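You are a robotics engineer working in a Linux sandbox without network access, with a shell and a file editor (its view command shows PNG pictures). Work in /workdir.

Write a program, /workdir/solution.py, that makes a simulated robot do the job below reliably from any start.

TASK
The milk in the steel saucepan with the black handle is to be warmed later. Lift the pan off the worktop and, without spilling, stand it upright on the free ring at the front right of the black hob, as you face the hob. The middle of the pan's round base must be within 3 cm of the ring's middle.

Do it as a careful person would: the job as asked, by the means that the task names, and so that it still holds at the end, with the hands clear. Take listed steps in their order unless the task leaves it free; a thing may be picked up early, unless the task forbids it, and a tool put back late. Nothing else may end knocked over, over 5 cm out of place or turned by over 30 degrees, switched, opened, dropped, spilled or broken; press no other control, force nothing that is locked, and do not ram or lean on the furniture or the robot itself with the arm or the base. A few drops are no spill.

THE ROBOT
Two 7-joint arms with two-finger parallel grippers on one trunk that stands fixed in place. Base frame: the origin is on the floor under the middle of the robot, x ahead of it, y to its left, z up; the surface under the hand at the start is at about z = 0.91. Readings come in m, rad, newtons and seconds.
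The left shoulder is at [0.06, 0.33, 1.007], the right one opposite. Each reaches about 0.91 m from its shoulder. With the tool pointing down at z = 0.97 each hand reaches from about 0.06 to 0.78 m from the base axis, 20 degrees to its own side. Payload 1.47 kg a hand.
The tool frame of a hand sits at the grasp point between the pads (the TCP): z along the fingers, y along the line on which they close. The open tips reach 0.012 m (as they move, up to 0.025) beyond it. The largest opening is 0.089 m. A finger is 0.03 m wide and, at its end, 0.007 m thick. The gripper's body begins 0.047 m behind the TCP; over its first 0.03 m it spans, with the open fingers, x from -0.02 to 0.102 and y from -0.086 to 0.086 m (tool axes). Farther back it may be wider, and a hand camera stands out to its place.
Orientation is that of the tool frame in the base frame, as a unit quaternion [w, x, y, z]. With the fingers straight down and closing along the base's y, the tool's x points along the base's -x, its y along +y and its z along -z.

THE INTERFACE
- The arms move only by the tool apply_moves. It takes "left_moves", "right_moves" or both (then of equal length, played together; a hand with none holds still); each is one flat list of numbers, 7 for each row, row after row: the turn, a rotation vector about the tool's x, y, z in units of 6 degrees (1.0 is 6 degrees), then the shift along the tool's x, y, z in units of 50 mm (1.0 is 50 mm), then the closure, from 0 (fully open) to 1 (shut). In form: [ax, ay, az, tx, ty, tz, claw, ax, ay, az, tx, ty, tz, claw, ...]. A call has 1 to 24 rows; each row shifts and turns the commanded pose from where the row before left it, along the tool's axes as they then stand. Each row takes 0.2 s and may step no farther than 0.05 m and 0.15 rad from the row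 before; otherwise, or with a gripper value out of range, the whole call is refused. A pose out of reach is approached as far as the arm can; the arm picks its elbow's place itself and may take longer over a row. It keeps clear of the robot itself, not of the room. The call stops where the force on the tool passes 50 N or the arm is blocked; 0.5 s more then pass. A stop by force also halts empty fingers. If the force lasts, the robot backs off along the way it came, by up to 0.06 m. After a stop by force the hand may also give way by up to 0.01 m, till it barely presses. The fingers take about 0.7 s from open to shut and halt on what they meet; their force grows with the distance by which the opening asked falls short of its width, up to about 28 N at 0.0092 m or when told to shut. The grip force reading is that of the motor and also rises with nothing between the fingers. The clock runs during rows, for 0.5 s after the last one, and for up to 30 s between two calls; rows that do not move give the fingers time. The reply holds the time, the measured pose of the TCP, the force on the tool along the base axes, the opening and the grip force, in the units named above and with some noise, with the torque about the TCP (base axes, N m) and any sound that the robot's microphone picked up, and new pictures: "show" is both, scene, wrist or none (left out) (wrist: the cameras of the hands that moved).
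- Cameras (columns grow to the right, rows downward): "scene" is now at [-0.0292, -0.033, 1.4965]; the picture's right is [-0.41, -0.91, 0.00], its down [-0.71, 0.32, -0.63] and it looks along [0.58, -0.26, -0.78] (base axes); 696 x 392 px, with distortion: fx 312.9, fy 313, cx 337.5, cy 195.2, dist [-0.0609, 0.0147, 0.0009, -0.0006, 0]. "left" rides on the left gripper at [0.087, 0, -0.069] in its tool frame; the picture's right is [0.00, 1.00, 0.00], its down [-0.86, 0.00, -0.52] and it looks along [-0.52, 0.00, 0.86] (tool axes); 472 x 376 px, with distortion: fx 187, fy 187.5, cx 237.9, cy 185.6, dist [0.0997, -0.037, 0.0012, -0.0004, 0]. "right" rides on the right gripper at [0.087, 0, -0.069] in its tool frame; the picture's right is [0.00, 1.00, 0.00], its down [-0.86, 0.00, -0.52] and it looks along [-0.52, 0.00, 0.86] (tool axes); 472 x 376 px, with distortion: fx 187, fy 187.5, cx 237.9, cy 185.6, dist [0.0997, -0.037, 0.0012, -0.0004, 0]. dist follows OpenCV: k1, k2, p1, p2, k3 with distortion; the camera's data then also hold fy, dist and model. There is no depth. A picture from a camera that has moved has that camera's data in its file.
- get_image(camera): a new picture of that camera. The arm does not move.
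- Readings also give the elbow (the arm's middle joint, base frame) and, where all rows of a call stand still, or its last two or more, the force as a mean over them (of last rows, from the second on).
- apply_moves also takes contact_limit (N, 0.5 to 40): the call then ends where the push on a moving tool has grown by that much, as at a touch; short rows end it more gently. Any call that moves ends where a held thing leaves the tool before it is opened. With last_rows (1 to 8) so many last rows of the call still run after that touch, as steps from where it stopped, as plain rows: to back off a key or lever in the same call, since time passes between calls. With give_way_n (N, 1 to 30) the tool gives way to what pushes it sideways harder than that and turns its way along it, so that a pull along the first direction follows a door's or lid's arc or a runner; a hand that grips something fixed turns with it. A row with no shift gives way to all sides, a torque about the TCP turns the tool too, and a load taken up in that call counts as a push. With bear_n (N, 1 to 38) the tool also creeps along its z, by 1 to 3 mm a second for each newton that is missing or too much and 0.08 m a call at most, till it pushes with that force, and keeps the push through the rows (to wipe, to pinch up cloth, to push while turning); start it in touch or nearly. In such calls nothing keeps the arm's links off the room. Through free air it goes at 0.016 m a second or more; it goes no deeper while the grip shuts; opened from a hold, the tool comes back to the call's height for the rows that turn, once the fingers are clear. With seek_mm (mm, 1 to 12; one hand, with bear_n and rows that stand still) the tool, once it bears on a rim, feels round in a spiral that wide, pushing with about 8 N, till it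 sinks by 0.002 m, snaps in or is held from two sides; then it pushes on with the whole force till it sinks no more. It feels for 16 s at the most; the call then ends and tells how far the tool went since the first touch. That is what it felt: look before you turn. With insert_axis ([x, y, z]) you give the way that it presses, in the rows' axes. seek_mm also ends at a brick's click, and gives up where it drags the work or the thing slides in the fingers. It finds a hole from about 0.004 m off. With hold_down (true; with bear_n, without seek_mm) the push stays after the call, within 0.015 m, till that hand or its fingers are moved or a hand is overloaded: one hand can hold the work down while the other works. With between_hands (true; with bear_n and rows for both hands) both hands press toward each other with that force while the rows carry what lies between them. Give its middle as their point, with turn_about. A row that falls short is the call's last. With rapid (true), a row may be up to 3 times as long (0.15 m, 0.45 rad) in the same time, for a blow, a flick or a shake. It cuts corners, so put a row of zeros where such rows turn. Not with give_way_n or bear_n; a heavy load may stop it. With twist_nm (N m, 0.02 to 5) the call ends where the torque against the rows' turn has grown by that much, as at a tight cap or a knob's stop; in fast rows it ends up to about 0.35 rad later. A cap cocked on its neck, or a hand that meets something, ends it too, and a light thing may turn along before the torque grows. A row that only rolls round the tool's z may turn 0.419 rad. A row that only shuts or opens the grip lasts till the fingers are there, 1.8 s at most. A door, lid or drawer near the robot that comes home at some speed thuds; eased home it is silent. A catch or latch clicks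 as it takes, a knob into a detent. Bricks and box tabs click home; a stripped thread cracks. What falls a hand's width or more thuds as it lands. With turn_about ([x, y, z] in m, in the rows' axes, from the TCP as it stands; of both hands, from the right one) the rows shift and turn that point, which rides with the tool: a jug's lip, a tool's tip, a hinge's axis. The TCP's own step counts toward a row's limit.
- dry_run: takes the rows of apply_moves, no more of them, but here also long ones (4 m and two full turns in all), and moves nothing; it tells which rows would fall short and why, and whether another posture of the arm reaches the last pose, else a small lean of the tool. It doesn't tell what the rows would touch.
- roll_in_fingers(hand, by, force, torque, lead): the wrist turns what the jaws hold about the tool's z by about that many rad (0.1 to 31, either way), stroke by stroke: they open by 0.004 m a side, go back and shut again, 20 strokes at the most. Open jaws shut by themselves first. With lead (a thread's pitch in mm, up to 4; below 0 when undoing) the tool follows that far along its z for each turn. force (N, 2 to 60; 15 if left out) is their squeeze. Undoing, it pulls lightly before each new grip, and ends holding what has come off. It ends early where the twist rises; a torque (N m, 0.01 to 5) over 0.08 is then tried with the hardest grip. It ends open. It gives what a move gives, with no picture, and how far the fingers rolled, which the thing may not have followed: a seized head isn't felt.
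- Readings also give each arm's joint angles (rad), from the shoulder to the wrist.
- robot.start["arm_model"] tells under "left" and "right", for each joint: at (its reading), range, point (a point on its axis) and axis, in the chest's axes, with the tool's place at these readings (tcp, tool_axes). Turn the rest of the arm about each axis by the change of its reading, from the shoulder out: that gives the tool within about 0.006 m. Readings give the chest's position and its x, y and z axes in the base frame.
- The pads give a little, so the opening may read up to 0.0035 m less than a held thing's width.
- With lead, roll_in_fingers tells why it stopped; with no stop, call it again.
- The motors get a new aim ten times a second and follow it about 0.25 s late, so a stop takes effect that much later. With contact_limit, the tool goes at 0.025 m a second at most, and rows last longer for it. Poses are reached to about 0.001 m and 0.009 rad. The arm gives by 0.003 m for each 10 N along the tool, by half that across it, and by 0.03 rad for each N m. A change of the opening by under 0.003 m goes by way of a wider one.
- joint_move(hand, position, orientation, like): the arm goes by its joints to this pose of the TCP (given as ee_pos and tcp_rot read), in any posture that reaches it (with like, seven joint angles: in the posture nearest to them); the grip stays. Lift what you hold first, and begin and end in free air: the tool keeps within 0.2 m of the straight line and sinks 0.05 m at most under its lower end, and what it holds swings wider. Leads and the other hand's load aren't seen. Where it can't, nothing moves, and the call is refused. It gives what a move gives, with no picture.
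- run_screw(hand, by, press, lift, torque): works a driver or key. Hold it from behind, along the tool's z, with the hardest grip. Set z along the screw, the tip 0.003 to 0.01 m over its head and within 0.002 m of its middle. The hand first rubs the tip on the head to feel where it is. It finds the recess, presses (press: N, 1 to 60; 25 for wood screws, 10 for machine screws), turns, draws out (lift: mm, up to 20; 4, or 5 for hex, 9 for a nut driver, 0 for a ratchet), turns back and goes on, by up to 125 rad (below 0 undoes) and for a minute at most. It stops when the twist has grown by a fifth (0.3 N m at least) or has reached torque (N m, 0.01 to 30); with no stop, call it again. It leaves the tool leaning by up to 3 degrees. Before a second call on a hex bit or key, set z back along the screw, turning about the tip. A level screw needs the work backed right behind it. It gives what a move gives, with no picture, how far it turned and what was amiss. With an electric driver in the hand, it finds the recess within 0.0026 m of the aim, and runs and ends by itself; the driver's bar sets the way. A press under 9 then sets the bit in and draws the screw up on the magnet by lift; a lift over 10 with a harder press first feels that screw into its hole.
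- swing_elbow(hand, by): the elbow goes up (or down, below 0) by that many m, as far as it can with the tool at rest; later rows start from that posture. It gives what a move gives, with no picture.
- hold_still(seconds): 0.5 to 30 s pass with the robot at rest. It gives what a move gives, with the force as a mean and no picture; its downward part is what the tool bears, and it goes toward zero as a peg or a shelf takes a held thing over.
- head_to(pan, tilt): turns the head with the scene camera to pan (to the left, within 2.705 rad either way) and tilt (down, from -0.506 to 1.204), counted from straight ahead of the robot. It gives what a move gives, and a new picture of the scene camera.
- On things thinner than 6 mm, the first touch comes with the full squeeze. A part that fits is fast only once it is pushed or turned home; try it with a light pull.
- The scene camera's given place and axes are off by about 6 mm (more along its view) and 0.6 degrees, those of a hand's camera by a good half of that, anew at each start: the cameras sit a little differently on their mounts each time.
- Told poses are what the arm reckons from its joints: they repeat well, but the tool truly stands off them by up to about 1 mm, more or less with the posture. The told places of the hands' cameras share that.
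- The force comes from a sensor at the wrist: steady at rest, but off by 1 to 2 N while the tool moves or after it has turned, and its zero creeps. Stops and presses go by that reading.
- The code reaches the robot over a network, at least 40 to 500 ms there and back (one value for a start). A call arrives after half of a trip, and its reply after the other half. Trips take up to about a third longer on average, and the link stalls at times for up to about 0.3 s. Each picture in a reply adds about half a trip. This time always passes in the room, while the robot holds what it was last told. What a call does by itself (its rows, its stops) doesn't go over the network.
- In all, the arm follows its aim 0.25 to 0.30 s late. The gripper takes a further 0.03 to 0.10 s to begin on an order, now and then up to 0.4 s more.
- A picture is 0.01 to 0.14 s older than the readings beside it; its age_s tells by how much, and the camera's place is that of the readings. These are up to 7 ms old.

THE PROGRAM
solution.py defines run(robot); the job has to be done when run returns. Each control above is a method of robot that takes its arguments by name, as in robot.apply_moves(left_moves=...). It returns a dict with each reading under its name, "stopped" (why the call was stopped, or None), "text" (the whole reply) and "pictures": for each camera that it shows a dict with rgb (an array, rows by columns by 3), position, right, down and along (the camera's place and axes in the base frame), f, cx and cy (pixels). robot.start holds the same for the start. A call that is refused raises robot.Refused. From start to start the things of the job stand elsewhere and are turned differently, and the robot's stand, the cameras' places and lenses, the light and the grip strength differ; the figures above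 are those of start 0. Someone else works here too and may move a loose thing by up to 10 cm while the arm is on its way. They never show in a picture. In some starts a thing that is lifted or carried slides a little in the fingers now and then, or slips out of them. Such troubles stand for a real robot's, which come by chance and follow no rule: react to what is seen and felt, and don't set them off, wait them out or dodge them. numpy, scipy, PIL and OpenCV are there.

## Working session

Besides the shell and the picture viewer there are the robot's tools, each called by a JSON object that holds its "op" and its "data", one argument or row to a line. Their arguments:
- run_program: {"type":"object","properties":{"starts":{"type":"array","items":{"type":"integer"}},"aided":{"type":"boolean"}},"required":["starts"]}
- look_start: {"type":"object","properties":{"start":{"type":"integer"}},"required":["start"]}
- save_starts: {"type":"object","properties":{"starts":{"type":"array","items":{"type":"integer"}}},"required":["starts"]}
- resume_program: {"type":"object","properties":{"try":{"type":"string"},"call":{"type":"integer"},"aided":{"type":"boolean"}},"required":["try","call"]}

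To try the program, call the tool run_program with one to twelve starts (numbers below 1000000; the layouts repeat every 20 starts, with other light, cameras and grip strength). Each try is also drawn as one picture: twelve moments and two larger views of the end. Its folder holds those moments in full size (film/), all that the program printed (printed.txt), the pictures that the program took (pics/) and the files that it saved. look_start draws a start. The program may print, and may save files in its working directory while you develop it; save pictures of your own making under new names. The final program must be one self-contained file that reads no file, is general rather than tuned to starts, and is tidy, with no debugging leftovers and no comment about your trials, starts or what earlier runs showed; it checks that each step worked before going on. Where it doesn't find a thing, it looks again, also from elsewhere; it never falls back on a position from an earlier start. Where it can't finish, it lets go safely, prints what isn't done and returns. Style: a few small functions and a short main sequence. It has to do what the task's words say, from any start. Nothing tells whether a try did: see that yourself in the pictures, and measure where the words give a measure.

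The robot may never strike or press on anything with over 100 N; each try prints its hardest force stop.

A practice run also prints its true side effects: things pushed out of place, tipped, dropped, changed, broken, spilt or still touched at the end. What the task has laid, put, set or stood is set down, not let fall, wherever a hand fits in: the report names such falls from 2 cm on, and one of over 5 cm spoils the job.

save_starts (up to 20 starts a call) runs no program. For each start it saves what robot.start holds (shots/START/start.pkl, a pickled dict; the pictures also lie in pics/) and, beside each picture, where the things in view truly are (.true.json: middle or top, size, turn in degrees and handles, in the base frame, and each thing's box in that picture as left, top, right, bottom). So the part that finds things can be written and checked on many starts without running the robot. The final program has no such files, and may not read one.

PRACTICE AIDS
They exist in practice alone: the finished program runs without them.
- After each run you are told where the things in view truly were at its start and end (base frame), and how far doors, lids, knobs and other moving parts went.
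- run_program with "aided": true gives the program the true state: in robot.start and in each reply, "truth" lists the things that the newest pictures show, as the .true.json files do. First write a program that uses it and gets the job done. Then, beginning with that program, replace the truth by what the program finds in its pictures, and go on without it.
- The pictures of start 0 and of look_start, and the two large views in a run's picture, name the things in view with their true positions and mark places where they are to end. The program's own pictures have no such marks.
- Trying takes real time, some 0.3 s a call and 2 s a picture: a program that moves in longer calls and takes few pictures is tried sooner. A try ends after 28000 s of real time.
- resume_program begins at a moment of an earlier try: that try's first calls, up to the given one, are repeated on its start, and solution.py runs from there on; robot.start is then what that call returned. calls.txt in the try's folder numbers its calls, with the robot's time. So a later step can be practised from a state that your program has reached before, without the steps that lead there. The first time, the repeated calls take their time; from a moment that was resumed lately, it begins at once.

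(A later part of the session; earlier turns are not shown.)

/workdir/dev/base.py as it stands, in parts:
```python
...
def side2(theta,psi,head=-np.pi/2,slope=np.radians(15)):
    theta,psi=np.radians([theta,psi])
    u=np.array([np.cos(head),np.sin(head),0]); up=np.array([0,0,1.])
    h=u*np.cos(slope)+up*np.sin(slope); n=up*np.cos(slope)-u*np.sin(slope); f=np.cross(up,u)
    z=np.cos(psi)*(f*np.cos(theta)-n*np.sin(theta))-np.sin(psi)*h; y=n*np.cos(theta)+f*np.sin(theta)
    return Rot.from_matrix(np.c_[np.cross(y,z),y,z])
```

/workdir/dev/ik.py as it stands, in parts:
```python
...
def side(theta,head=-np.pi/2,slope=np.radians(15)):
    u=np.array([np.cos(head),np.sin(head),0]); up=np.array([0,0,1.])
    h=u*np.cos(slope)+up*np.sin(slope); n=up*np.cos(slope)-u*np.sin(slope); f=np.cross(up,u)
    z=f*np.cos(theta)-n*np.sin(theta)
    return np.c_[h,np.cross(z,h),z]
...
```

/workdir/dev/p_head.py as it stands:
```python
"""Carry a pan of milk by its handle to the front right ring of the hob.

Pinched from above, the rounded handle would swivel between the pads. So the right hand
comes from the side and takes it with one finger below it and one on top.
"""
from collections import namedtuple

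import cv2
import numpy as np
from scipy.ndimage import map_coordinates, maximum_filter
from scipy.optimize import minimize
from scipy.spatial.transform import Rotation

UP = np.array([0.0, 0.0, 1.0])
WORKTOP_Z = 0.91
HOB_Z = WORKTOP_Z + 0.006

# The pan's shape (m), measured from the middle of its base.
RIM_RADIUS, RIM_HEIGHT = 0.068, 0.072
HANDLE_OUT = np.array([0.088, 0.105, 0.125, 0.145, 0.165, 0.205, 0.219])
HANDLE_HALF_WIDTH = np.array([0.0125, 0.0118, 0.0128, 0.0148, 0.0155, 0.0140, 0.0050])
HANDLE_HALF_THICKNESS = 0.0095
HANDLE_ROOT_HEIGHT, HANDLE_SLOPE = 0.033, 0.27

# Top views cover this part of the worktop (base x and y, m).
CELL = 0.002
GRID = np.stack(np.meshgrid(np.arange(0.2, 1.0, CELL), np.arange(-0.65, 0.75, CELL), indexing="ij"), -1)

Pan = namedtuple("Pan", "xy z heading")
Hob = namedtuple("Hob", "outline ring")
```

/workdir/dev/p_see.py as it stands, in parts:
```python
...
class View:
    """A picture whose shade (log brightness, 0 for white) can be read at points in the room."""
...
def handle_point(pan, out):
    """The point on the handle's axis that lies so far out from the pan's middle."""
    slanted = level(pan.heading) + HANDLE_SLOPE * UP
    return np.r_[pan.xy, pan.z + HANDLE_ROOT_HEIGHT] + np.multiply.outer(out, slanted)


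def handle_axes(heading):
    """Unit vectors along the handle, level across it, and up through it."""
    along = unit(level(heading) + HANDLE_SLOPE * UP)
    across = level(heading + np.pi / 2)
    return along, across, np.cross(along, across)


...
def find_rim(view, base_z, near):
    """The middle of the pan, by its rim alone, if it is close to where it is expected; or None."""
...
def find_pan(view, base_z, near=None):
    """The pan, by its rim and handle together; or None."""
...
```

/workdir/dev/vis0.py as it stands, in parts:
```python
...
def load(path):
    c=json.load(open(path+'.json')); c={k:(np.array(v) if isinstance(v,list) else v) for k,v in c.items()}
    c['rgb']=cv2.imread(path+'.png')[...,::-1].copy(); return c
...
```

View /workdir/dev/z.png

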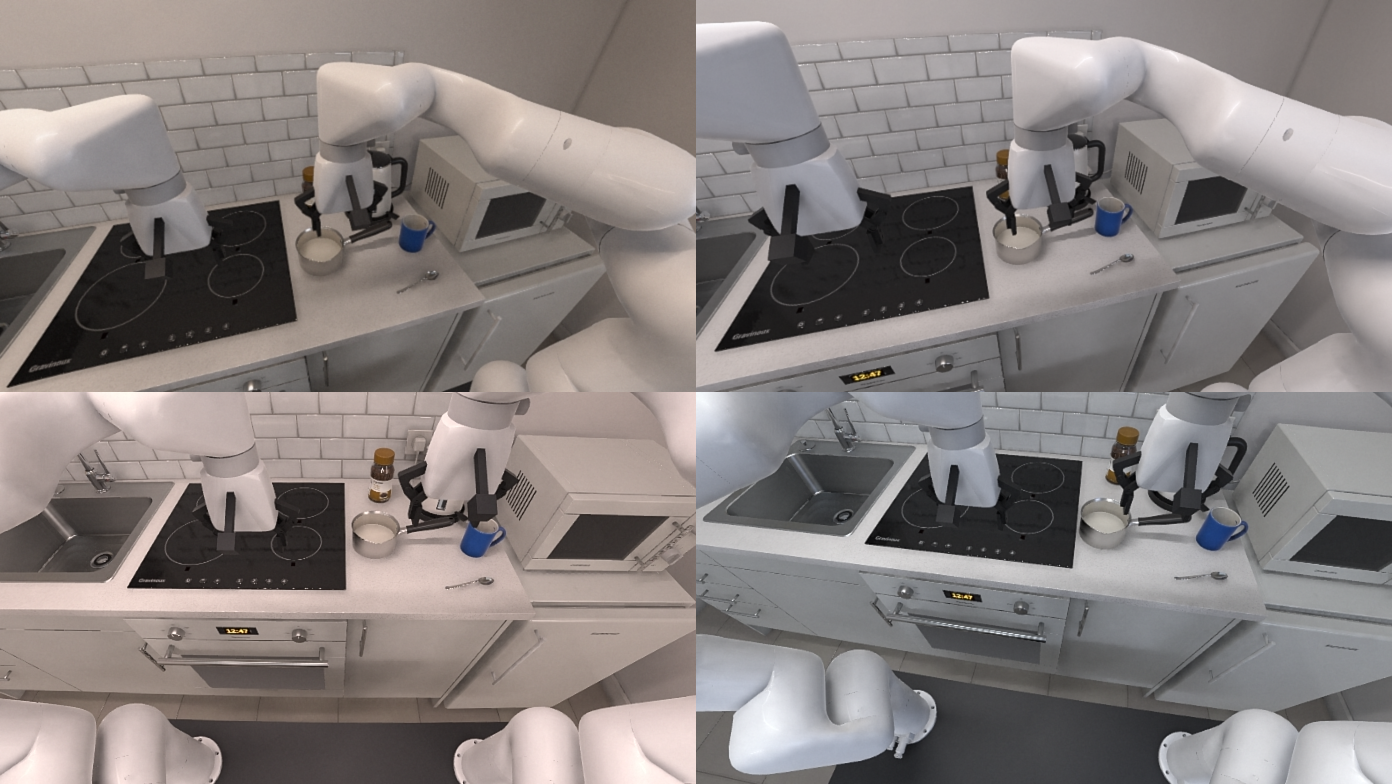

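View /workdir/dev/z2.png

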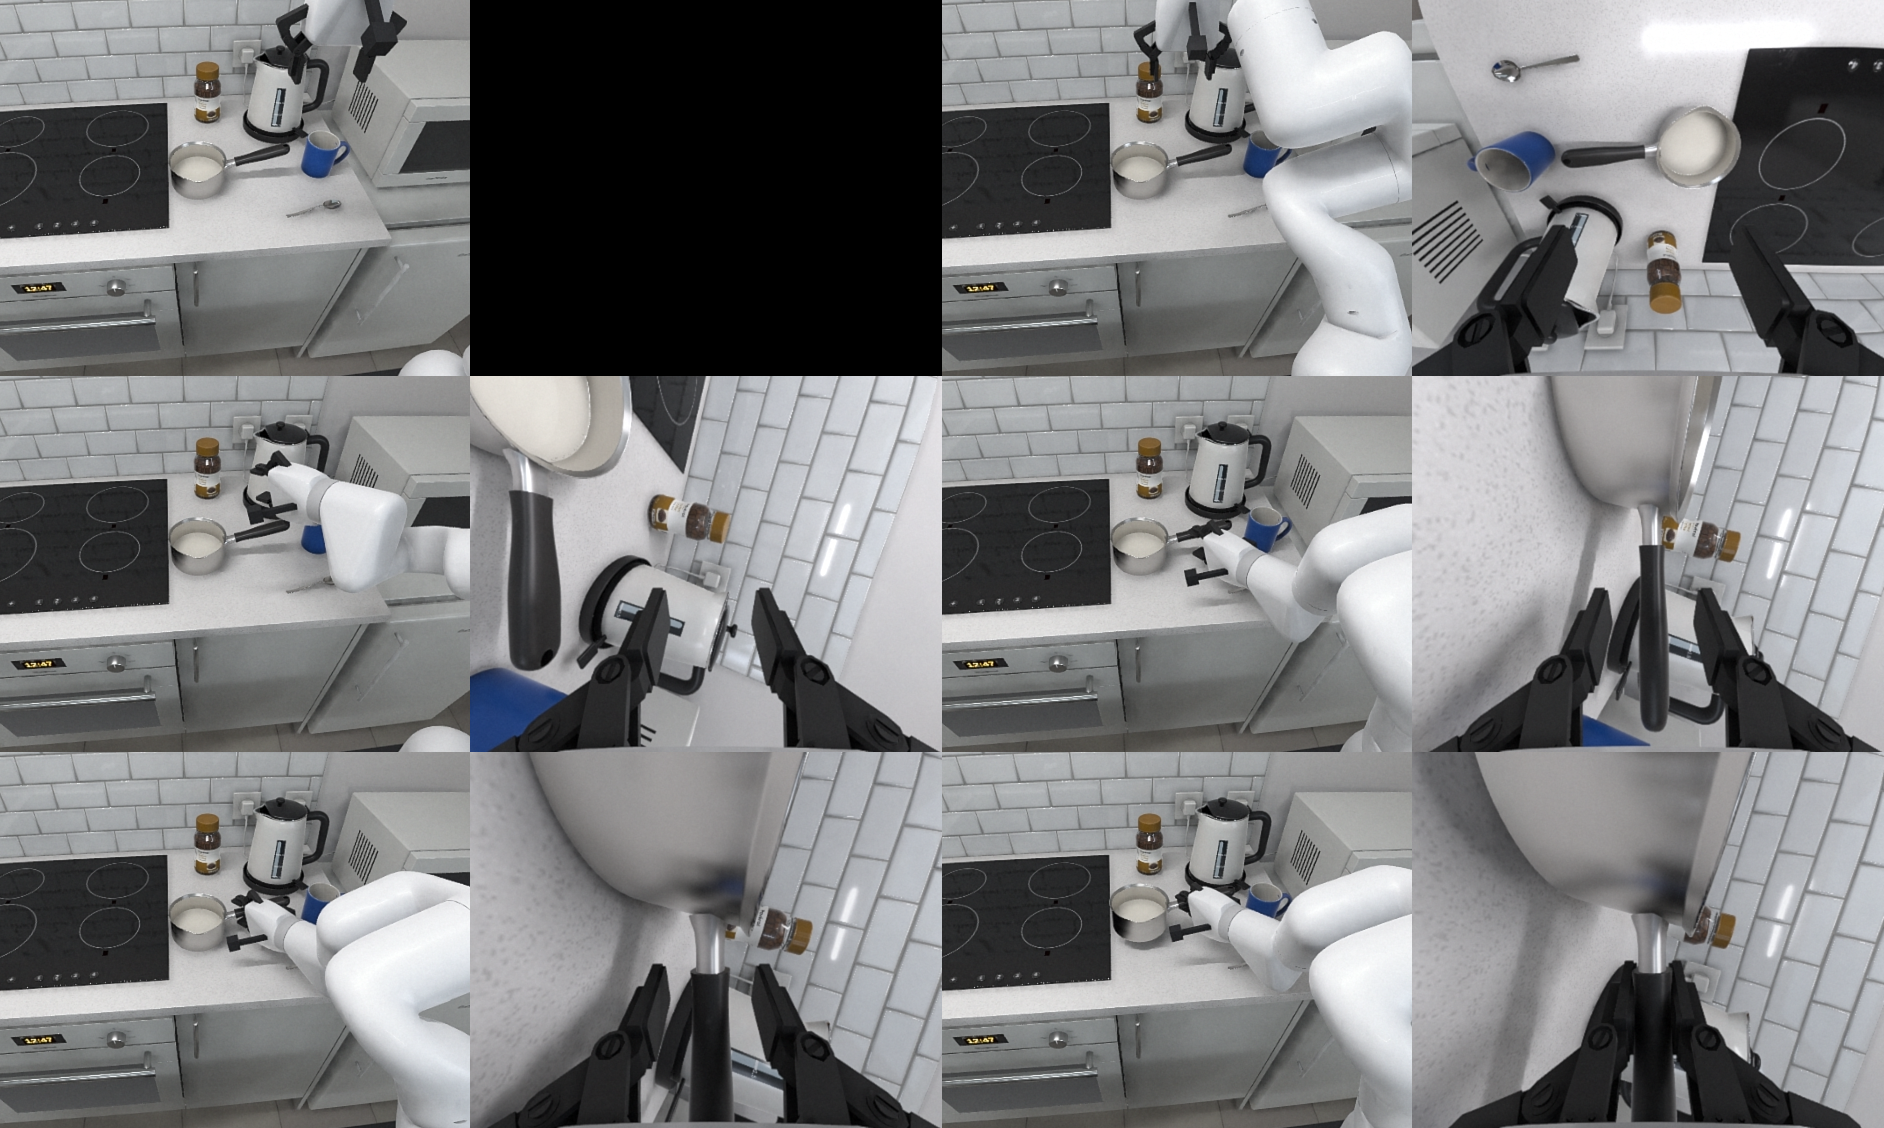

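```bash
cd /workdir && grep -v '^      pan' runs/006_start1/printed.txt | sed -E 's/->.*stop/ stop/' | cut -c1-150; cat dev/ik.py | head -50; python3 -c "
import pickle
s=pickle.load(open('shots/0/start.pkl','rb'))
for j in s['arm_model']['right']['joints'] if 'joints' in s['arm_model']['right'] else s['arm_model']['right'].items(): print(j)
print(list(s.keys()))"
```

```text
1.7 right go [ 0.343 -0.188  1.28 ]  stop None q [ 1.2 -0.3 -0.5  1.4 -0.2  2.1 -2.5]
3.1 right jm  stop None q [ 1.6 -0.2 -1.1  1.2 -0.2  2.1 -2.7]
6.8 left go [0.28 0.48 1.22]  stop None q [ 1.1 -1.  -0.6  1.7 -0.6  2.3 -2.8]
8.1 right head  stop None q [ 1.6 -0.2 -1.1  1.2 -0.2  2.1 -2.7]
10.0 right go [ 0.489 -0.164  1.2  ]  stop None q [ 1.5  0.1 -1.3  1.3  0.1  1.8 -2.9]
14.4 right go [ 0.462 -0.25   1.13 ]  stop None q [ 0.7 -0.9 -0.7  2.9 -0.8 -0.1 -1.6]
16.9 right go [ 0.442 -0.25   1.03 ]  stop None q [ 0.5 -0.6 -0.8  3.1 -0.8 -0.6 -1.7]
19.2 right go [ 0.442 -0.25   0.99 ]  stop None q [ 0.7 -0.3 -1.   3.1 -0.8 -0.9 -1.7]
22.2 right go [ 0.489 -0.226  0.973]  stop None q [ 0.9  0.1 -1.   2.9 -0.6 -1.1 -1.5]
24.1 right grip 1  stop None q [ 0.9  0.1 -1.   2.9 -0.6 -1.1 -1.5]
27.1 right go [ 0.489 -0.226  1.003]  stop None q [ 0.9 -0.2 -1.   2.9 -0.6 -0.9 -1.6]
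30.7 right go [ 0.506 -0.105  1.003]  stop None q [ 1.1 -0.  -0.6  2.8 -0.  -0.9 -1.7]
34.2 right go [0.523 0.017 1.003]  stop None q [ 1.2  0.2 -0.4  2.5  0.4 -0.8 -1.8]
35.2 right go [0.523 0.017 1.002]  stop None q [ 1.2  0.2 -0.4  2.5  0.4 -0.8 -1.8]
38.5 right go [0.523 0.017 0.975]  stopped in row 13 (right hand): the force on the tool changed by as much as was asked; the commanded pose now lies 
41.3 right grip 0.42  stop None q [ 1.2  0.3 -0.4  2.5  0.3 -0.9 -1.7]
43.0 right go [ 0.472 -0.009  0.997]  stop None q [ 1.3  0.1 -0.4  2.7  0.5 -0.9 -1.8]
45.1 right go [ 0.472 -0.059  1.177]  stop None q [ 1.1 -0.4 -0.1  2.4  1.4 -0.5 -3. ]
ERR [-4.20761497e-03 -2.43687750e-05]
import numpy as np, pickle
from scipy.spatial.transform import Rotation as Rot
from scipy.optimize import least_squares
S=pickle.load(open('/workdir/shots/0/start.pkl','rb'))
def fk(q,h='right',pts=False):
    m=S['arm_model'][h]; R=np.eye(3); t=np.array([0,0,1.007]); P=[]
    for a,p,ax,qi in zip(m['at'],m['point'],m['axis'],q):
        ax=np.array(ax)/np.linalg.norm(ax); p=np.array(p); P.append(R@p+t)
        Ri=Rot.from_rotvec(ax*(qi-a)).as_matrix()
        t=t+R@(p-Ri@p); R=R@Ri
    out=(R@np.array(m['tcp'])+t, R@np.array(m['tool_axes']).T)
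    return out+(np.array(P),) if pts else out
def ik(p,R,q0,h='right',w=0.01):
    lo,hi=np.array(S['arm_model'][h]['range']).T
    def f(q,w,qq):
        a,b=fk(q,h); return np.r_[(a-p)*3,Rot.from_matrix(b@R.T).as_rotvec(),w*(q-qq)]
    r=least_squares(f,np.clip(q0,lo+.06,hi-.06),bounds=(lo+.05,hi-.05),args=(w,q0))
    return r.x,np.linalg.norm(r.fun[:6])
def side(theta,head=-np.pi/2,slope=np.radians(15)):
    u=np.array([np.cos(head),np.sin(head),0]); up=np.array([0,0,1.])
    h=u*np.cos(slope)+up*np.sin(slope); n=up*np.cos(slope)-u*np.sin(slope); f=np.cross(up,u)
    z=f*np.cos(theta)-n*np.sin(theta)
    return np.c_[h,np.cross(z,h),z]
if __name__=='__main__':
    np.set_printoptions(precision=2,suppress=True,linewidth=200)
    rng=np.random.default_rng(0)
    lo,hi=np.array(S['arm_model']['right']['range']).T
    for p in ([0.49,-0.28,0.975],[0.53,0.02,1.0]):
        print(p); out=[]
        for k in range(40):
            q,e=ik(np.array(p),side(np.radians(25)),rng.uniform(lo,hi))
            if e<0.003:
                P=fk(q,pts=True)[2]
                if P[3][2]>1.15: out.append((q,P))
        for q,P in sorted(out,key=lambda a:a[0][6]): print(q,'elbow',P[3],'wrist',P[5])
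('at', [1.70274, -0.60982, -0.93864, 1.68075, -0.49724, 1.81968, -2.41257])
('range', [[-3.05433, 3.05433], [-2.02458, 2.05949], [-3.05433, 3.05433], [-0.05236, 3.15905], [-3.05433, 3.05433], [-1.65806, 3.10669], [-3.05433, 3.05433]])
('point', [[0.06, -0.33, 0.0], [0.06, -0.33, 0.0], [0.0821, -0.4964, 0.2402], [0.1207, -0.4656, 0.2579], [0.3805, -0.2834, 0.4084], [0.3805, -0.2834, 0.4084], [0.4373, -0.2329, 0.3114]])
('axis', [[0.0, 0.0, 1.0], [-0.9913, -0.1315, 0.0], [0.0753, -0.5678, 0.8197], [-0.6727, 0.5779, 0.4621], [0.7233, 0.645, 0.2464], [-0.6655, 0.7464, -0.0003], [0.0003, -0.0001, -1.0]])
('slides', [False, False, False, False, False, False, False])
('tcp', [0.4373, -0.2329, 0.1616])
('tool_axes', [[-1.0, 0.0009, -0.0003], [0.0009, 1.0, -0.0001], [0.0003, -0.0001, -1.0]])
['stopped', 'text', 'time_s', 'left_ee_pos', 'left_tcp_rot', 'left_contact_force', 'left_torque', 'left_finger_gap', 'left_gripper_force', 'left_joint angles', 'left_elbow', 'right_ee_pos', 'right_tcp_rot', 'right_contact_force', 'right_torque', 'right_finger_gap', 'right_gripper_force', 'right_joint angles', 'right_elbow', 'chest position', 'chest axes', 'head pan, tilt', 'pictures', 'arm_model']
```

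```bash
cd /workdir && cat > dev/p_act.py <<'E'


# ---------------------------------------------------------------- moving

class Setback(Exception):
    """A step did not work."""


class Arm:
    """One arm, moved in eased straight lines. It keeps its latest readings."""

    def __init__(self, robot, side):
        self.robot, self.side, self.reply, self.closure = robot, side, robot.start, 0.0

    def read(self, name):
        return np.asarray(self.reply[f"{self.side}_{name}"], float)

    @property
    def position(self):
        return self.read("ee_pos")

    @property
    def rotation(self):
        return Rotation.from_quat(np.roll(self.read("tcp_rot"), -1))

    def rows(self, position, rotation, step):
        shift, turn = position - self.position, (self.rotation.inv() * rotation).as_rotvec()
        count = int(1.5 * max(np.linalg.norm(shift) / step, np.linalg.norm(turn) / 0.13)) + 1
        ticks = np.linspace(0, 1, count + 1)
        ticks = ticks * ticks * (3 - 2 * ticks)
        rows = []
        for begin, part in zip(ticks, np.diff(ticks)):
            tool = self.rotation * Rotation.from_rotvec(begin * turn)
            rows.append([*(part * turn / np.radians(6)), *tool.inv().apply(part * shift / 0.05), self.closure])
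        return rows

    def play(self, rows, **options):
        """Play the rows; tells whether they ran to their end."""
        for first in range(0, len(rows), 24):
            moves = {f"{self.side}_moves": np.ravel(rows[first:first + 24]).tolist()}
            self.reply = self.robot.apply_moves(**moves, **options)
            if self.reply["stopped"]:
                return False
        return True

    def move(self, position, rotation=None, step=0.04, **options):
        """Go to this pose; tells whether the hand got there."""
        rows = self.rows(position, self.rotation if rotation is None else rotation, step)
        return self.play(rows, **options) and np.linalg.norm(self.position - position) < 0.008

    def grip(self, closure, stages=1):
        closures, self.closure = np.linspace(self.closure, closure, stages + 1)[1:], closure
        self.play([[0] * 6 + [c] for c in [*closures, closure, closure]])

    def downward_force(self):
        self.reply = self.robot.hold_still(seconds=0.5)
        return -self.read("contact_force")[2]


def look(robot, camera):
    return View(robot.get_image(camera=camera)["pictures"][camera])


def hand_rotation(pan, roll, lean):
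    """Fingers closing across the handle and the camera on the pan's side.

    With no roll they come level from the robot's side of the handle, with 90 degrees from above.
    The lean points them toward the pan, which keeps the camera off its wall.
    """
    along, across, through = handle_axes(pan.heading)
    square = Rotation.from_matrix(np.column_stack([-along, through, across]))
    return square * Rotation.from_euler("XY", [roll, lean], degrees=True)


# ---------------------------------------------------------------- the steps

def stand_by(arm):
    """Raise the right hand out of the head's view, with its joints in the middle of their ranges."""
    arm.move(np.r_[arm.position[:2], max(arm.position[2], STANDBY[2] - 0.04)])
    arm.reply = arm.robot.joint_move(hand=arm.side, position=STANDBY, orientation=[0, 0, 1, 0], like=STANDBY_JOINTS)
    if np.linalg.norm(arm.position - STANDBY) > 0.03:
        raise Setback("the right hand did not get clear")


def search(robot, find, name):
    """Look for something with the head, from one angle after another."""
    for pan, tilt in HEAD_ANGLES:
        found = find(View(robot.head_to(pan=pan, tilt=tilt)["pictures"]["scene"]))
        if found is not None:
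            return found
    raise Setback(f"the {name} is not to be seen")


def find_standing_pan(view, hob):
    """The pan, whether it stands on the worktop or on the hob; or None."""
    pan = find_pan(view, WORKTOP_Z)
    if pan is not None and cv2.pointPolygonTest(hob.outline, pan.xy.tolist(), True) > -0.02:
        return find_pan(view, HOB_Z, pan.xy)
    return pan


def check_unmoved(robot, seen):
    now = find_rim(look(robot, "scene"), seen.z, seen.xy)
    if now is None or np.linalg.norm(now - seen.xy) > 0.006:
        raise Setback("the pan is no longer where it was")


def measure_from_above(arm, seen):
    """The pan as the hand's camera finds it from close by."""
    rotation = hand_rotation(seen, LOOK_ROLL, 30)
    arm.move(handle_point(seen, 0.06) + rotation.apply([0.04, 0, -0.15]), rotation)
    check_unmoved(arm.robot, seen)
    pan = find_pan(look(arm.robot, arm.side), seen.z, seen.xy)
    if pan is None:
        raise Setback("the hand's camera does not see the pan")
    return pan


def take_handle(arm, seen):
    """Slide the fingers over the handle and shut them. Gives the force reading of the empty hand."""
    pan = measure_from_above(arm, seen)
    rotation, hold = hand_rotation(pan, GRIP_ROLL, 30), handle_point(pan, GRIP_OUT)
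    before = hold - rotation.apply([0, 0, 0.065])
    arm.closure = AJAR
    for position, options in ((before + 0.07 * UP, {}), (before, {"contact_limit": 5})):
        if not arm.move(position, rotation, **options):
            raise Setback("the hand did not get to the handle")
        check_unmoved(arm.robot, seen)
    if not arm.move(hold, rotation, contact_limit=4):
        raise Setback("the fingers met something")
    check_unmoved(arm.robot, seen)
    empty = arm.downward_force()
    arm.grip(1.0)
    if abs(arm.read("finger_gap") - 2 * HANDLE_HALF_THICKNESS) > 0.004:
        raise Setback("the fingers did not shut on the handle")
    return empty


def carry(arm, shift, rotation, step, empty):
    """Move the held pan in short legs, and feel after each that it still hangs in the fingers."""
    start, legs = arm.position, int(np.linalg.norm(shift) / 0.1) + 1
    for leg in range(1, legs + 1):
        if not arm.move(start + shift * leg / legs, rotation, step):
            raise Setback("the carry was stopped")
        if abs(arm.read("finger_gap") - 2 * HANDLE_HALF_THICKNESS) > 0.005 or arm.downward_force() - empty < 4:
            raise Setback("the pan does not hang firmly in the fingers")


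def bring_over_ring(arm, seen, ring, empty):
    rotation = arm.rotation
    carry(arm, LIFT * UP, rotation, 0.006, empty)
    carry(arm, np.r_[ring - seen.xy, 0], rotation, 0.012, empty)
    for _ in range(3):
        middle = find_rim(look(arm.robot, "scene"), seen.z + LIFT - 0.003, ring)
        if middle is None or np.linalg.norm(ring - middle) < 0.004:
            return
        carry(arm, np.r_[ring - middle, 0], rotation, 0.008, empty)


def set_down_and_let_go(arm):
    """Lower whatever is held till it stands, open, and draw the fingers off the handle."""
    if arm.closure > AJAR:
        floor = np.r_[arm.position[:2], WORKTOP_Z + HANDLE_ROOT_HEIGHT + HANDLE_SLOPE * GRIP_OUT - 0.004]
        if arm.read("finger_gap") > 0.008:
            arm.move(floor, step=0.003, contact_limit=3)
        arm.grip(AJAR, 6)
    if arm.closure > 0:
        arm.move(arm.position - arm.rotation.apply([0, 0, 0.065]), step=0.02)
    arm.closure = 0.0 if arm.position[2] > 1.08 else arm.closure
    stand_by(arm)
    arm.closure = 0.0


def run(robot):
    right, left = Arm(robot, "right"), Arm(robot, "left")
    try:
        left.move(LEFT_PARK)
        stand_by(right)
        hob = search(robot, find_hob, "hob")
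        for attempts_left in range(ATTEMPTS, -1, -1):
            seen = search(robot, lambda view: find_standing_pan(view, hob), "pan")
            miss = np.linalg.norm(seen.xy - hob.ring)
            if miss < CLOSE_ENOUGH:
                print(f"Done: the pan stands {1000 * miss:.0f} mm from the middle of the ring.")
                return
            if not attempts_left:
                raise Setback(f"the pan stands {100 * miss:.1f} cm from the middle of the ring")
            try:
                empty = take_handle(right, seen)
                bring_over_ring(right, seen, hob.ring, empty)
            except Setback as why:
                print(f"Starting over: {why}.")
            set_down_and_let_go(right)
    except (Setback, robot.Refused) as why:
        print(f"Not done: {why}.")
E
cat >> dev/p_head.py <<'E'
E
python3 - <<'E'
s=open('/workdir/dev/p_head.py').read()
s=s.replace("RIM_RADIUS, RIM_HEIGHT = 0.068, 0.072","RIM_RADIUS, RIM_HEIGHT = 0.068, 0.0715").replace("HANDLE_OUT = np.array([0.088,","HANDLE_OUT = np.array([0.089,").replace("HANDLE_HALF_THICKNESS = 0.0095","HANDLE_HALF_THICKNESS = 0.0093")
s=s.replace("# Top views cover","""# Postures that keep the hands out of the head's view, and where the head looks (pan, tilt).
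LEFT_PARK = np.array([0.28, 0.48, 1.22])
STANDBY, STANDBY_JOINTS = [0.42, -0.25, 1.28], [1.5, -0.5, -0.8, 1.5, -0.4, 1.9, -2.4]
HEAD_ANGLES = [(0.0, 0.8), (-0.35, 0.8), (0.35, 0.8), (0.0, 1.05), (0.0, 0.55)]

LOOK_ROLL, GRIP_ROLL = 70, 12  # degrees about the handle, from level
GRIP_OUT = 0.112  # close to the pan, for a short lever
AJAR = 0.42  # the closure that lets the lower finger pass between handle and worktop
LIFT = 0.035
CLOSE_ENOUGH = 0.018  # leaves room for the camera's error within the 3 cm asked
ATTEMPTS = 6

# Top views cover""")
open('/workdir/dev/p_head.py','w').write(s)
E
cat > dev/p_log.py <<'E'


DBG = {}
class Logged:
    def __init__(s, robot):
        s._r = robot; s.start = robot.start; s.Refused = robot.Refused; s.f = open('log.txt', 'w'); s.prev = {}
        s.note('start', {}, robot.start)
    def note(s, name, kw, L):
        import inspect
        who = [f.function for f in inspect.stack()[2:7] if f.function not in ('play', 'move', 'call', 'look', '<module>')][:2]
        if DBG: s.f.write('      dbg %s\n' % {k: np.round(np.hstack([np.ravel(x) for x in v]) if isinstance(v, tuple) else v, 3).tolist() for k, v in DBG.items()}); DBG.clear()
        k = {a: (len(b) // 7 if a.endswith('moves') else b) for a, b in kw.items() if a not in ('like', 'orientation', 'position')}
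        t = '%5.1f %s %s %s' % (L.get('time_s', -1), '<'.join(who), name, list(k.values()))
        if name not in ('get_image', 'head_to', 'dry_run') and 'left_moves' not in kw:
            t += ' p%s F%s T%s gap %s/%s q%s' % (np.round(L['right_ee_pos'], 3).tolist(), np.round(L['right_contact_force'], 1).tolist(), np.round(L['right_torque'], 2).tolist(), L['right_finger_gap'], L['right_gripper_force'], np.round(L['right_joint angles'], 1).tolist())
        if name == 'dry_run': t += ' ' + str({a: b for a, b in L.items()})[:600]
        if L.get('stopped'): t += ' STOP ' + L['stopped'][:200]
        for l in L.get('text', '').splitlines():
            if any(w in l.lower() for w in ('sound', 'heard', 'short', 'thud', 'reach')) and name != 'dry_run': t += ' TXT ' + l[:200]
        s.f.write(t.replace(', ', ',') + '\n')
        T = L.get('truth') or []
        for th in (T['things'] if isinstance(T, dict) else T):
            if th['name'] == 'milk pan':
                hd = np.radians(th['yaw']); v = np.r_[np.array(th['handles'][0]) - 0.16 * np.array([np.cos(hd), np.sin(hd), 0]), th['yaw'], th.get('tilt', 0)]
            else:
                v = np.array(th.get('middle', th.get('top', [0])))
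            if th['name'] in s.prev and np.abs(v - s.prev[th['name']]).max() > 0.0015 or (th['name'] not in s.prev and th['name'] in ('milk pan', 'hob front right ring')):
                s.f.write('      TRUE %s %s %s\n' % (th['name'], np.round(v, 3).tolist(), {a: b for a, b in th.items() if a not in ('name', 'box', 'size', 'handles', 'yaw', 'middle', 'top')} or ''))
                s.prev[th['name']] = v
            s.prev.setdefault(th['name'], v)
        s.f.flush()
    def __getattr__(s, name):
        def call(**kw):
            try:
                L = getattr(s._r, name)(**kw)
            except s.Refused as e:
                s.f.write('REFUSED %s %s\n' % (name, e)); s.f.flush(); raise
            s.note(name, kw, L); return L
        return call
def _spy(name):
    f = globals()[name]
    def g(*a, **k):
        out = f(*a, **k)
        if out is not None: DBG[name + str(len(DBG))] = (out.ring if name == 'find_hob' else out if name == 'find_rim' else np.r_[out.xy, np.degrees(out.heading)])
        return out
    globals()[name] = g
for _n in ('find_hob', 'find_rim', 'find_pan'): _spy(_n)
_run = run
def run(robot):
    r = Logged(robot)
    try: _run(r)
    finally: r.note('end', {}, robot.hold_still(seconds=0.5))
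E
cat > dev/build.sh <<'E'
#!/bin/bash
cd /workdir
if [ "$1" = final ]; then cat dev/p_head.py dev/p_see.py dev/p_act.py | grep -v 'DBG\[' > solution.py
else cat dev/p_head.py dev/p_see.py dev/p_act.py dev/p_log.py > solution.py; fi
python3 -c "import ast;ast.parse(open('solution.py').read())" && wc -l solution.py
E
chmod +x dev/build.sh; dev/build.sh
python3 - <<'E'
exec(open('/workdir/solution.py').read())
new=hand_rotation(Pan(np.zeros(2),0.91,-np.pi/2),12,30).as_matrix()
exec(open('/workdir/dev/base.py').read())
print(np.round(new,3)); print(np.round(side2(12,30).as_matrix(),3))
E
```

```text
455 solution.py
[[-0.489  0.208  0.847]
 [ 0.863  0.255  0.436]
 [-0.125  0.944 -0.304]]
[[-0.489  0.208  0.847]
 [ 0.863  0.253  0.436]
 [-0.124  0.945 -0.303]]
```

{"op": "run_program", "data": {
  "starts": [21,22,38,25],
  "aided": true
}}

```text
start 21: the program ran to its end; ended at 73 s after 35 calls; force stops 0; side effects: none; picture: runs/007_start21/film.png
truly, at the start (base frame, m): milk pan middle [0.486, -0.189, 0.959], turned -90.0 degrees; hob front right ring top [0.527, 0.129, 0.916], turned -90.0 degrees; hob three zone key middle [0.372, 0.187, 0.916], slid to -0.0 (shut 0.0, open 0.002); hob four zone key middle [0.372, 0.147, 0.916], slid to -0.0 (shut 0.0, open 0.002); hob two zone key middle [0.372, 0.227, 0.916], slid to -0.0 (shut 0.0, open 0.002); hob one zone key middle [0.372, 0.267, 0.916], slid to -0.0 (shut 0.0, open 0.002); hob plus key middle [0.372, 0.327, 0.916], slid to -0.0 (shut 0.0, open 0.002); hob minus key middle [0.372, 0.367, 0.916], slid to -0.0 (shut 0.0, open 0.002); hob power key middle [0.372, 0.407, 0.916], slid to -0.0 (shut 0.0, open 0.002); oven temperature dial middle [0.265, 0.107, 0.816], turned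 to 0.0 degrees (shut 0.0, open 260.0); teaspoon middle [0.37, -0.35, 0.917], turned -80.0 degrees; mug middle [0.51, -0.418, 0.957], turned -90.0 degrees; kettle lid middle [0.71, -0.336, 1.125], turned to -0.0 degrees (shut 0.0, open 82.0); oven mode dial middle [0.265, 0.447, 0.816], turned to 0.0 degrees (shut 0.0, open 270.0); kettle switch middle [0.613, -0.388, 0.948], turned to 0.0 degrees (shut 0.0, open 14.0); lid middle [0.77, -0.14, 1.063], turned -90.0 degrees
truly, at the end (base frame, m): milk pan middle [0.518, 0.053, 0.965], turned -91.0 degrees; hob front right ring top [0.527, 0.129, 0.916], turned -90.0 degrees; hob power key middle [0.372, 0.407, 0.916], slid to -0.0 (shut 0.0, open 0.002); hob minus key middle [0.372, 0.367, 0.916], slid to -0.0 (shut 0.0, open 0.002); kettle lid middle [0.71, -0.336, 1.125], turned to -0.0 degrees (shut 0.0, open 82.0); hob plus key middle [0.372, 0.327, 0.916], slid to -0.0 (shut 0.0, open 0.002); mug middle [0.51, -0.418, 0.957], turned -90.0 degrees; hob one zone key middle [0.372, 0.267, 0.916], slid to -0.0 (shut 0.0, open 0.002); teaspoon middle [0.37, -0.35, 0.917], turned -80.0 degrees; oven mode dial middle [0.265, 0.447, 0.816], turned to 0.0 degrees (shut 0.0, open 270.0); hob two zone key middle [0.372, 0.227, 0.916], slid to -0.0 (shut 0.0, open 0.002); kettle switch middle [0.613, -0.388, 0.948], turned to 0.0 degrees (shut 0.0, open 14.0); kettle middle [0.71, -0.364, 1.024], turned -90.0 degrees; lid middle [0.77, -0.14, 1.063], turned -90.0 degrees; hob three zone key middle [0.372, 0.187, 0.916], slid to -0.0 (shut 0.0, open 0.002)
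truly, parts that move: hob three zone key slides from 0 (shut) to 2 (open) mm: -0 at the start, -0 to -0 on the way, -0 at the end; hob four zone key slides from 0 (shut) to 2 (open) mm: -0 at the start, -0 to -0 on the way, -0 at the end; hob two zone key slides from 0 (shut) to 2 (open) mm: -0 at the start, -0 to -0 on the way, -0 at the end; hob one zone key slides from 0 (shut) to 2 (open) mm: -0 at the start, -0 to -0 on the way, -0 at the end; hob plus key slides from 0 (shut) to 2 (open) mm: -0 at the start, -0 to -0 on the way, -0 at the end; hob minus key slides from 0 (shut) to 2 (open) mm: -0 at the start, -0 to -0 on the way, -0 at the end; hob power key slides from 0 (shut) to 2 (open) mm: -0 at the start, -0 to -0 on the way, -0 at the end; oven temperature dial turns from 0 (shut) to 260 (open) degrees: 0 at the start, 0 to 0 on the way, 0 at the end
Done: the pan stands 4 mm from the middle of the ring.

start 22: the program ran to its end; ended at 76 s after 35 calls; force stops 0; side effects: none; picture: runs/007_start22/film.png
truly, at the start (base frame, m): milk pan middle [0.571, -0.112, 0.959], turned -90.0 degrees; hob front right ring top [0.577, 0.179, 0.916], turned -90.0 degrees; teaspoon middle [0.42, -0.3, 0.917], turned -80.0 degrees; hob four zone key middle [0.422, 0.196, 0.916], slid to -0.0 (shut 0.0, open 0.002); hob three zone key middle [0.422, 0.236, 0.916], slid to -0.0 (shut 0.0, open 0.002); hob two zone key middle [0.422, 0.276, 0.916], slid to -0.0 (shut 0.0, open 0.002); mug middle [0.56, -0.368, 0.957], turned -90.0 degrees; hob one zone key middle [0.422, 0.316, 0.916], slid to -0.0 (shut 0.0, open 0.002); hob plus key middle [0.422, 0.376, 0.916], slid to -0.0 (shut 0.0, open 0.002); hob minus key middle [0.422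, 0.416, 0.916], slid to -0.0 (shut 0.0, open 0.002); kettle switch middle [0.663, -0.338, 0.948], turned to 0.0 degrees (shut 0.0, open 14.0); hob power key middle [0.422, 0.456, 0.916], slid to -0.0 (shut 0.0, open 0.002); oven temperature dial middle [0.315, 0.157, 0.816], turned to 0.0 degrees (shut 0.0, open 260.0); kettle lid middle [0.76, -0.286, 1.125], turned to -0.0 degrees (shut 0.0, open 82.0); kettle middle [0.76, -0.314, 1.024], turned -90.0 degrees
truly, at the end (base frame, m): milk pan middle [0.568, 0.104, 0.965], turned -93.0 degrees; hob front right ring top [0.577, 0.179, 0.916], turned -90.0 degrees; hob power key middle [0.422, 0.456, 0.916], slid to -0.0 (shut 0.0, open 0.002); hob minus key middle [0.422, 0.416, 0.916], slid to -0.0 (shut 0.0, open 0.002); hob plus key middle [0.422, 0.376, 0.916], slid to -0.0 (shut 0.0, open 0.002); teaspoon middle [0.42, -0.3, 0.917], turned -80.0 degrees; hob one zone key middle [0.422, 0.316, 0.916], slid to -0.0 (shut 0.0, open 0.002); mug middle [0.56, -0.368, 0.957], turned -90.0 degrees; kettle lid middle [0.76, -0.286, 1.125], turned to -0.0 degrees (shut 0.0, open 82.0); hob two zone key middle [0.422, 0.276, 0.916], slid to -0.0 (shut 0.0, open 0.002); oven mode dial middle [0.315, 0.497, 0.816], turned to 0.0 degrees (shut 0.0, open 270.0); hob three zone key middle [0.422, 0.236, 0.916], slid to -0.0 (shut 0.0, open 0.002); kettle switch middle [0.663, -0.338, 0.948], turned to 0.0 degrees (shut 0.0, open 14.0); hob four zone key middle [0.422, 0.196, 0.916], slid to -0.0 (shut 0.0, open 0.002); kettle middle [0.76, -0.314, 1.024], turned -90.0 degrees
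truly, parts that move: hob four zone key slides from 0 (shut) to 2 (open) mm: -0 at the start, -0 to -0 on the way, -0 at the end; hob three zone key slides from 0 (shut) to 2 (open) mm: -0 at the start, -0 to -0 on the way, -0 at the end; hob two zone key slides from 0 (shut) to 2 (open) mm: -0 at the start, -0 to -0 on the way, -0 at the end; hob one zone key slides from 0 (shut) to 2 (open) mm: -0 at the start, -0 to -0 on the way, -0 at the end; hob plus key slides from 0 (shut) to 2 (open) mm: -0 at the start, -0 to -0 on the way, -0 at the end; hob minus key slides from 0 (shut) to 2 (open) mm: -0 at the start, -0 to -0 on the way, -0 at the end; kettle switch turns from 0 (shut) to 14 (open) degrees: 0 at the start, 0 to 0 on the way, 0 at the end; hob power key slides from 0 (shut) to 2 (open) mm: -0 at the start, -0 to -0 on the way, -0 at the end
Done: the pan stands 4 mm from the middle of the ring.

start 38: the program ran to its end; ended at 80 s after 35 calls; force stops 0; side effects: none; picture: runs/007_start38/film.png
truly, at the start (base frame, m): milk pan middle [0.633, -0.227, 0.959], turned -90.0 degrees; hob front right ring top [0.627, 0.079, 0.916], turned -90.0 degrees; hob three zone key middle [0.472, 0.136, 0.916], slid to -0.0 (shut 0.0, open 0.002); hob two zone key middle [0.472, 0.176, 0.916], slid to -0.0 (shut 0.0, open 0.002); hob four zone key middle [0.472, 0.096, 0.916], slid to -0.0 (shut 0.0, open 0.002); hob one zone key middle [0.472, 0.216, 0.916], slid to -0.0 (shut 0.0, open 0.002); hob plus key middle [0.472, 0.276, 0.916], slid to -0.0 (shut 0.0, open 0.002); hob minus key middle [0.472, 0.316, 0.916], slid to -0.0 (shut 0.0, open 0.002); hob power key middle [0.472, 0.356, 0.916], slid to -0.0 (shut 0.0,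 open 0.002); oven temperature dial middle [0.365, 0.057, 0.816], turned to 0.0 degrees (shut 0.0, open 260.0); microwave door middle [0.586, -0.794, 0.991], turned to 0.0 degrees (shut 0.0, open 100.0); teaspoon middle [0.47, -0.4, 0.917], turned -80.0 degrees; mug middle [0.61, -0.468, 0.957], turned -90.0 degrees; oven mode dial middle [0.365, 0.397, 0.816], turned to 0.0 degrees (shut 0.0, open 270.0)
truly, at the end (base frame, m): milk pan middle [0.616, 0.002, 0.965], turned -93.0 degrees; hob front right ring top [0.627, 0.079, 0.916], turned -90.0 degrees; hob power key middle [0.472, 0.356, 0.916], slid to -0.0 (shut 0.0, open 0.002); hob minus key middle [0.472, 0.316, 0.916], slid to -0.0 (shut 0.0, open 0.002); teaspoon middle [0.47, -0.4, 0.917], turned -80.0 degrees; hob plus key middle [0.472, 0.276, 0.916], slid to -0.0 (shut 0.0, open 0.002); oven mode dial middle [0.365, 0.397, 0.816], turned to 0.0 degrees (shut 0.0, open 270.0); mug middle [0.61, -0.468, 0.957], turned -90.0 degrees; kettle lid middle [0.81, -0.386, 1.125], turned to -0.0 degrees (shut 0.0, open 82.0); hob one zone key middle [0.472, 0.216, 0.916], slid to -0.0 (shut 0.0, open 0.002)
truly, parts that move: hob three zone key slides from 0 (shut) to 2 (open) mm: -0 at the start, -0 to -0 on the way, -0 at the end; hob two zone key slides from 0 (shut) to 2 (open) mm: -0 at the start, -0 to -0 on the way, -0 at the end; hob four zone key slides from 0 (shut) to 2 (open) mm: -0 at the start, -0 to -0 on the way, -0 at the end; hob one zone key slides from 0 (shut) to 2 (open) mm: -0 at the start, -0 to -0 on the way, -0 at the end; hob plus key slides from 0 (shut) to 2 (open) mm: -0 at the start, -0 to -0 on the way, -0 at the end; hob minus key slides from 0 (shut) to 2 (open) mm: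 -0 at the start, -0 to -0 on the way, -0 at the end; hob power key slides from 0 (shut) to 2 (open) mm: -0 at the start, -0 to -0 on the way, -0 at the end; oven temperature dial turns from 0 (shut) to 260 (open) degrees: 0 at the start, 0 to 0 on the way, 0 at the end
Done: the pan stands 4 mm from the middle of the ring.

start 25: the program ran to its end; ended at 68 s after 32 calls; force stops 0; side effects: none; picture: runs/007_start25/film.png
truly, at the start (base frame, m): milk pan middle [0.565, -0.188, 0.959], turned -90.0 degrees; hob front right ring top [0.577, 0.129, 0.916], turned -90.0 degrees; hob four zone key middle [0.422, 0.146, 0.916], slid to -0.0 (shut 0.0, open 0.002); hob three zone key middle [0.422, 0.186, 0.916], slid to -0.0 (shut 0.0, open 0.002); hob two zone key middle [0.422, 0.226, 0.916], slid to -0.0 (shut 0.0, open 0.002); hob one zone key middle [0.422, 0.266, 0.916], slid to -0.0 (shut 0.0, open 0.002); hob plus key middle [0.422, 0.326, 0.916], slid to -0.0 (shut 0.0, open 0.002); oven temperature dial middle [0.315, 0.107, 0.816], turned to 0.0 degrees (shut 0.0, open 260.0); hob minus key middle [0.422, 0.366, 0.916], slid to -0.0 (shut 0.0, open 0.002); hob power key middle [0.422, 0.406, 0.916], slid to -0.0 (shut 0.0, open 0.002); teaspoon middle [0.42, -0.35, 0.917], turned -80.0 degrees; mug middle [0.56, -0.418, 0.957], turned -90.0 degrees; oven mode dial middle [0.315, 0.447, 0.816], turned to 0.0 degrees (shut 0.0, open 270.0)
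truly, at the end (base frame, m): milk pan middle [0.574, 0.053, 0.965], turned -91.0 degrees; hob front right ring top [0.577, 0.129, 0.916], turned -90.0 degrees; hob power key middle [0.422, 0.406, 0.916], slid to -0.0 (shut 0.0, open 0.002); hob minus key middle [0.422, 0.366, 0.916], slid to -0.0 (shut 0.0, open 0.002); hob plus key middle [0.422, 0.326, 0.916], slid to -0.0 (shut 0.0, open 0.002); kettle lid middle [0.76, -0.336, 1.125], turned to -0.0 degrees (shut 0.0, open 82.0); teaspoon middle [0.42, -0.35, 0.917], turned -80.0 degrees; mug middle [0.56, -0.418, 0.957], turned -90.0 degrees; hob one zone key middle [0.422, 0.266, 0.916], slid to -0.0 (shut 0.0, open 0.002); oven mode dial middle [0.315, 0.447, 0.816], turned to 0.0 degrees (shut 0.0, open 270.0); hob two zone key middle [0.422, 0.226, 0.916], slid to -0.0 (shut 0.0, open 0.002); kettle switch middle [0.663, -0.388, 0.948], turned to 0.0 degrees (shut 0.0, open 14.0); hob three zone key middle [0.422, 0.186, 0.916], slid to -0.0 (shut 0.0, open 0.002)
truly, parts that move: hob four zone key slides from 0 (shut) to 2 (open) mm: -0 at the start, -0 to -0 on the way, -0 at the end; hob three zone key slides from 0 (shut) to 2 (open) mm: -0 at the start, -0 to -0 on the way, -0 at the end; hob two zone key slides from 0 (shut) to 2 (open) mm: -0 at the start, -0 to -0 on the way, -0 at the end; hob one zone key slides from 0 (shut) to 2 (open) mm: -0 at the start, -0 to -0 on the way, -0 at the end; hob plus key slides from 0 (shut) to 2 (open) mm: -0 at the start, -0 to -0 on the way, -0 at the end; oven temperature dial turns from 0 (shut) to 260 (open) degrees: 0 at the start, 0 to 0 on the way, 0 at the end; hob minus key slides from 0 (shut) to 2 (open) mm: -0 at the start, -0 to -0 on the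 way, -0 at the end; hob power key slides from 0 (shut) to 2 (open) mm: -0 at the start, -0 to -0 on the way, -0 at the end
Done: the pan stands 2 mm from the middle of the ring.
```

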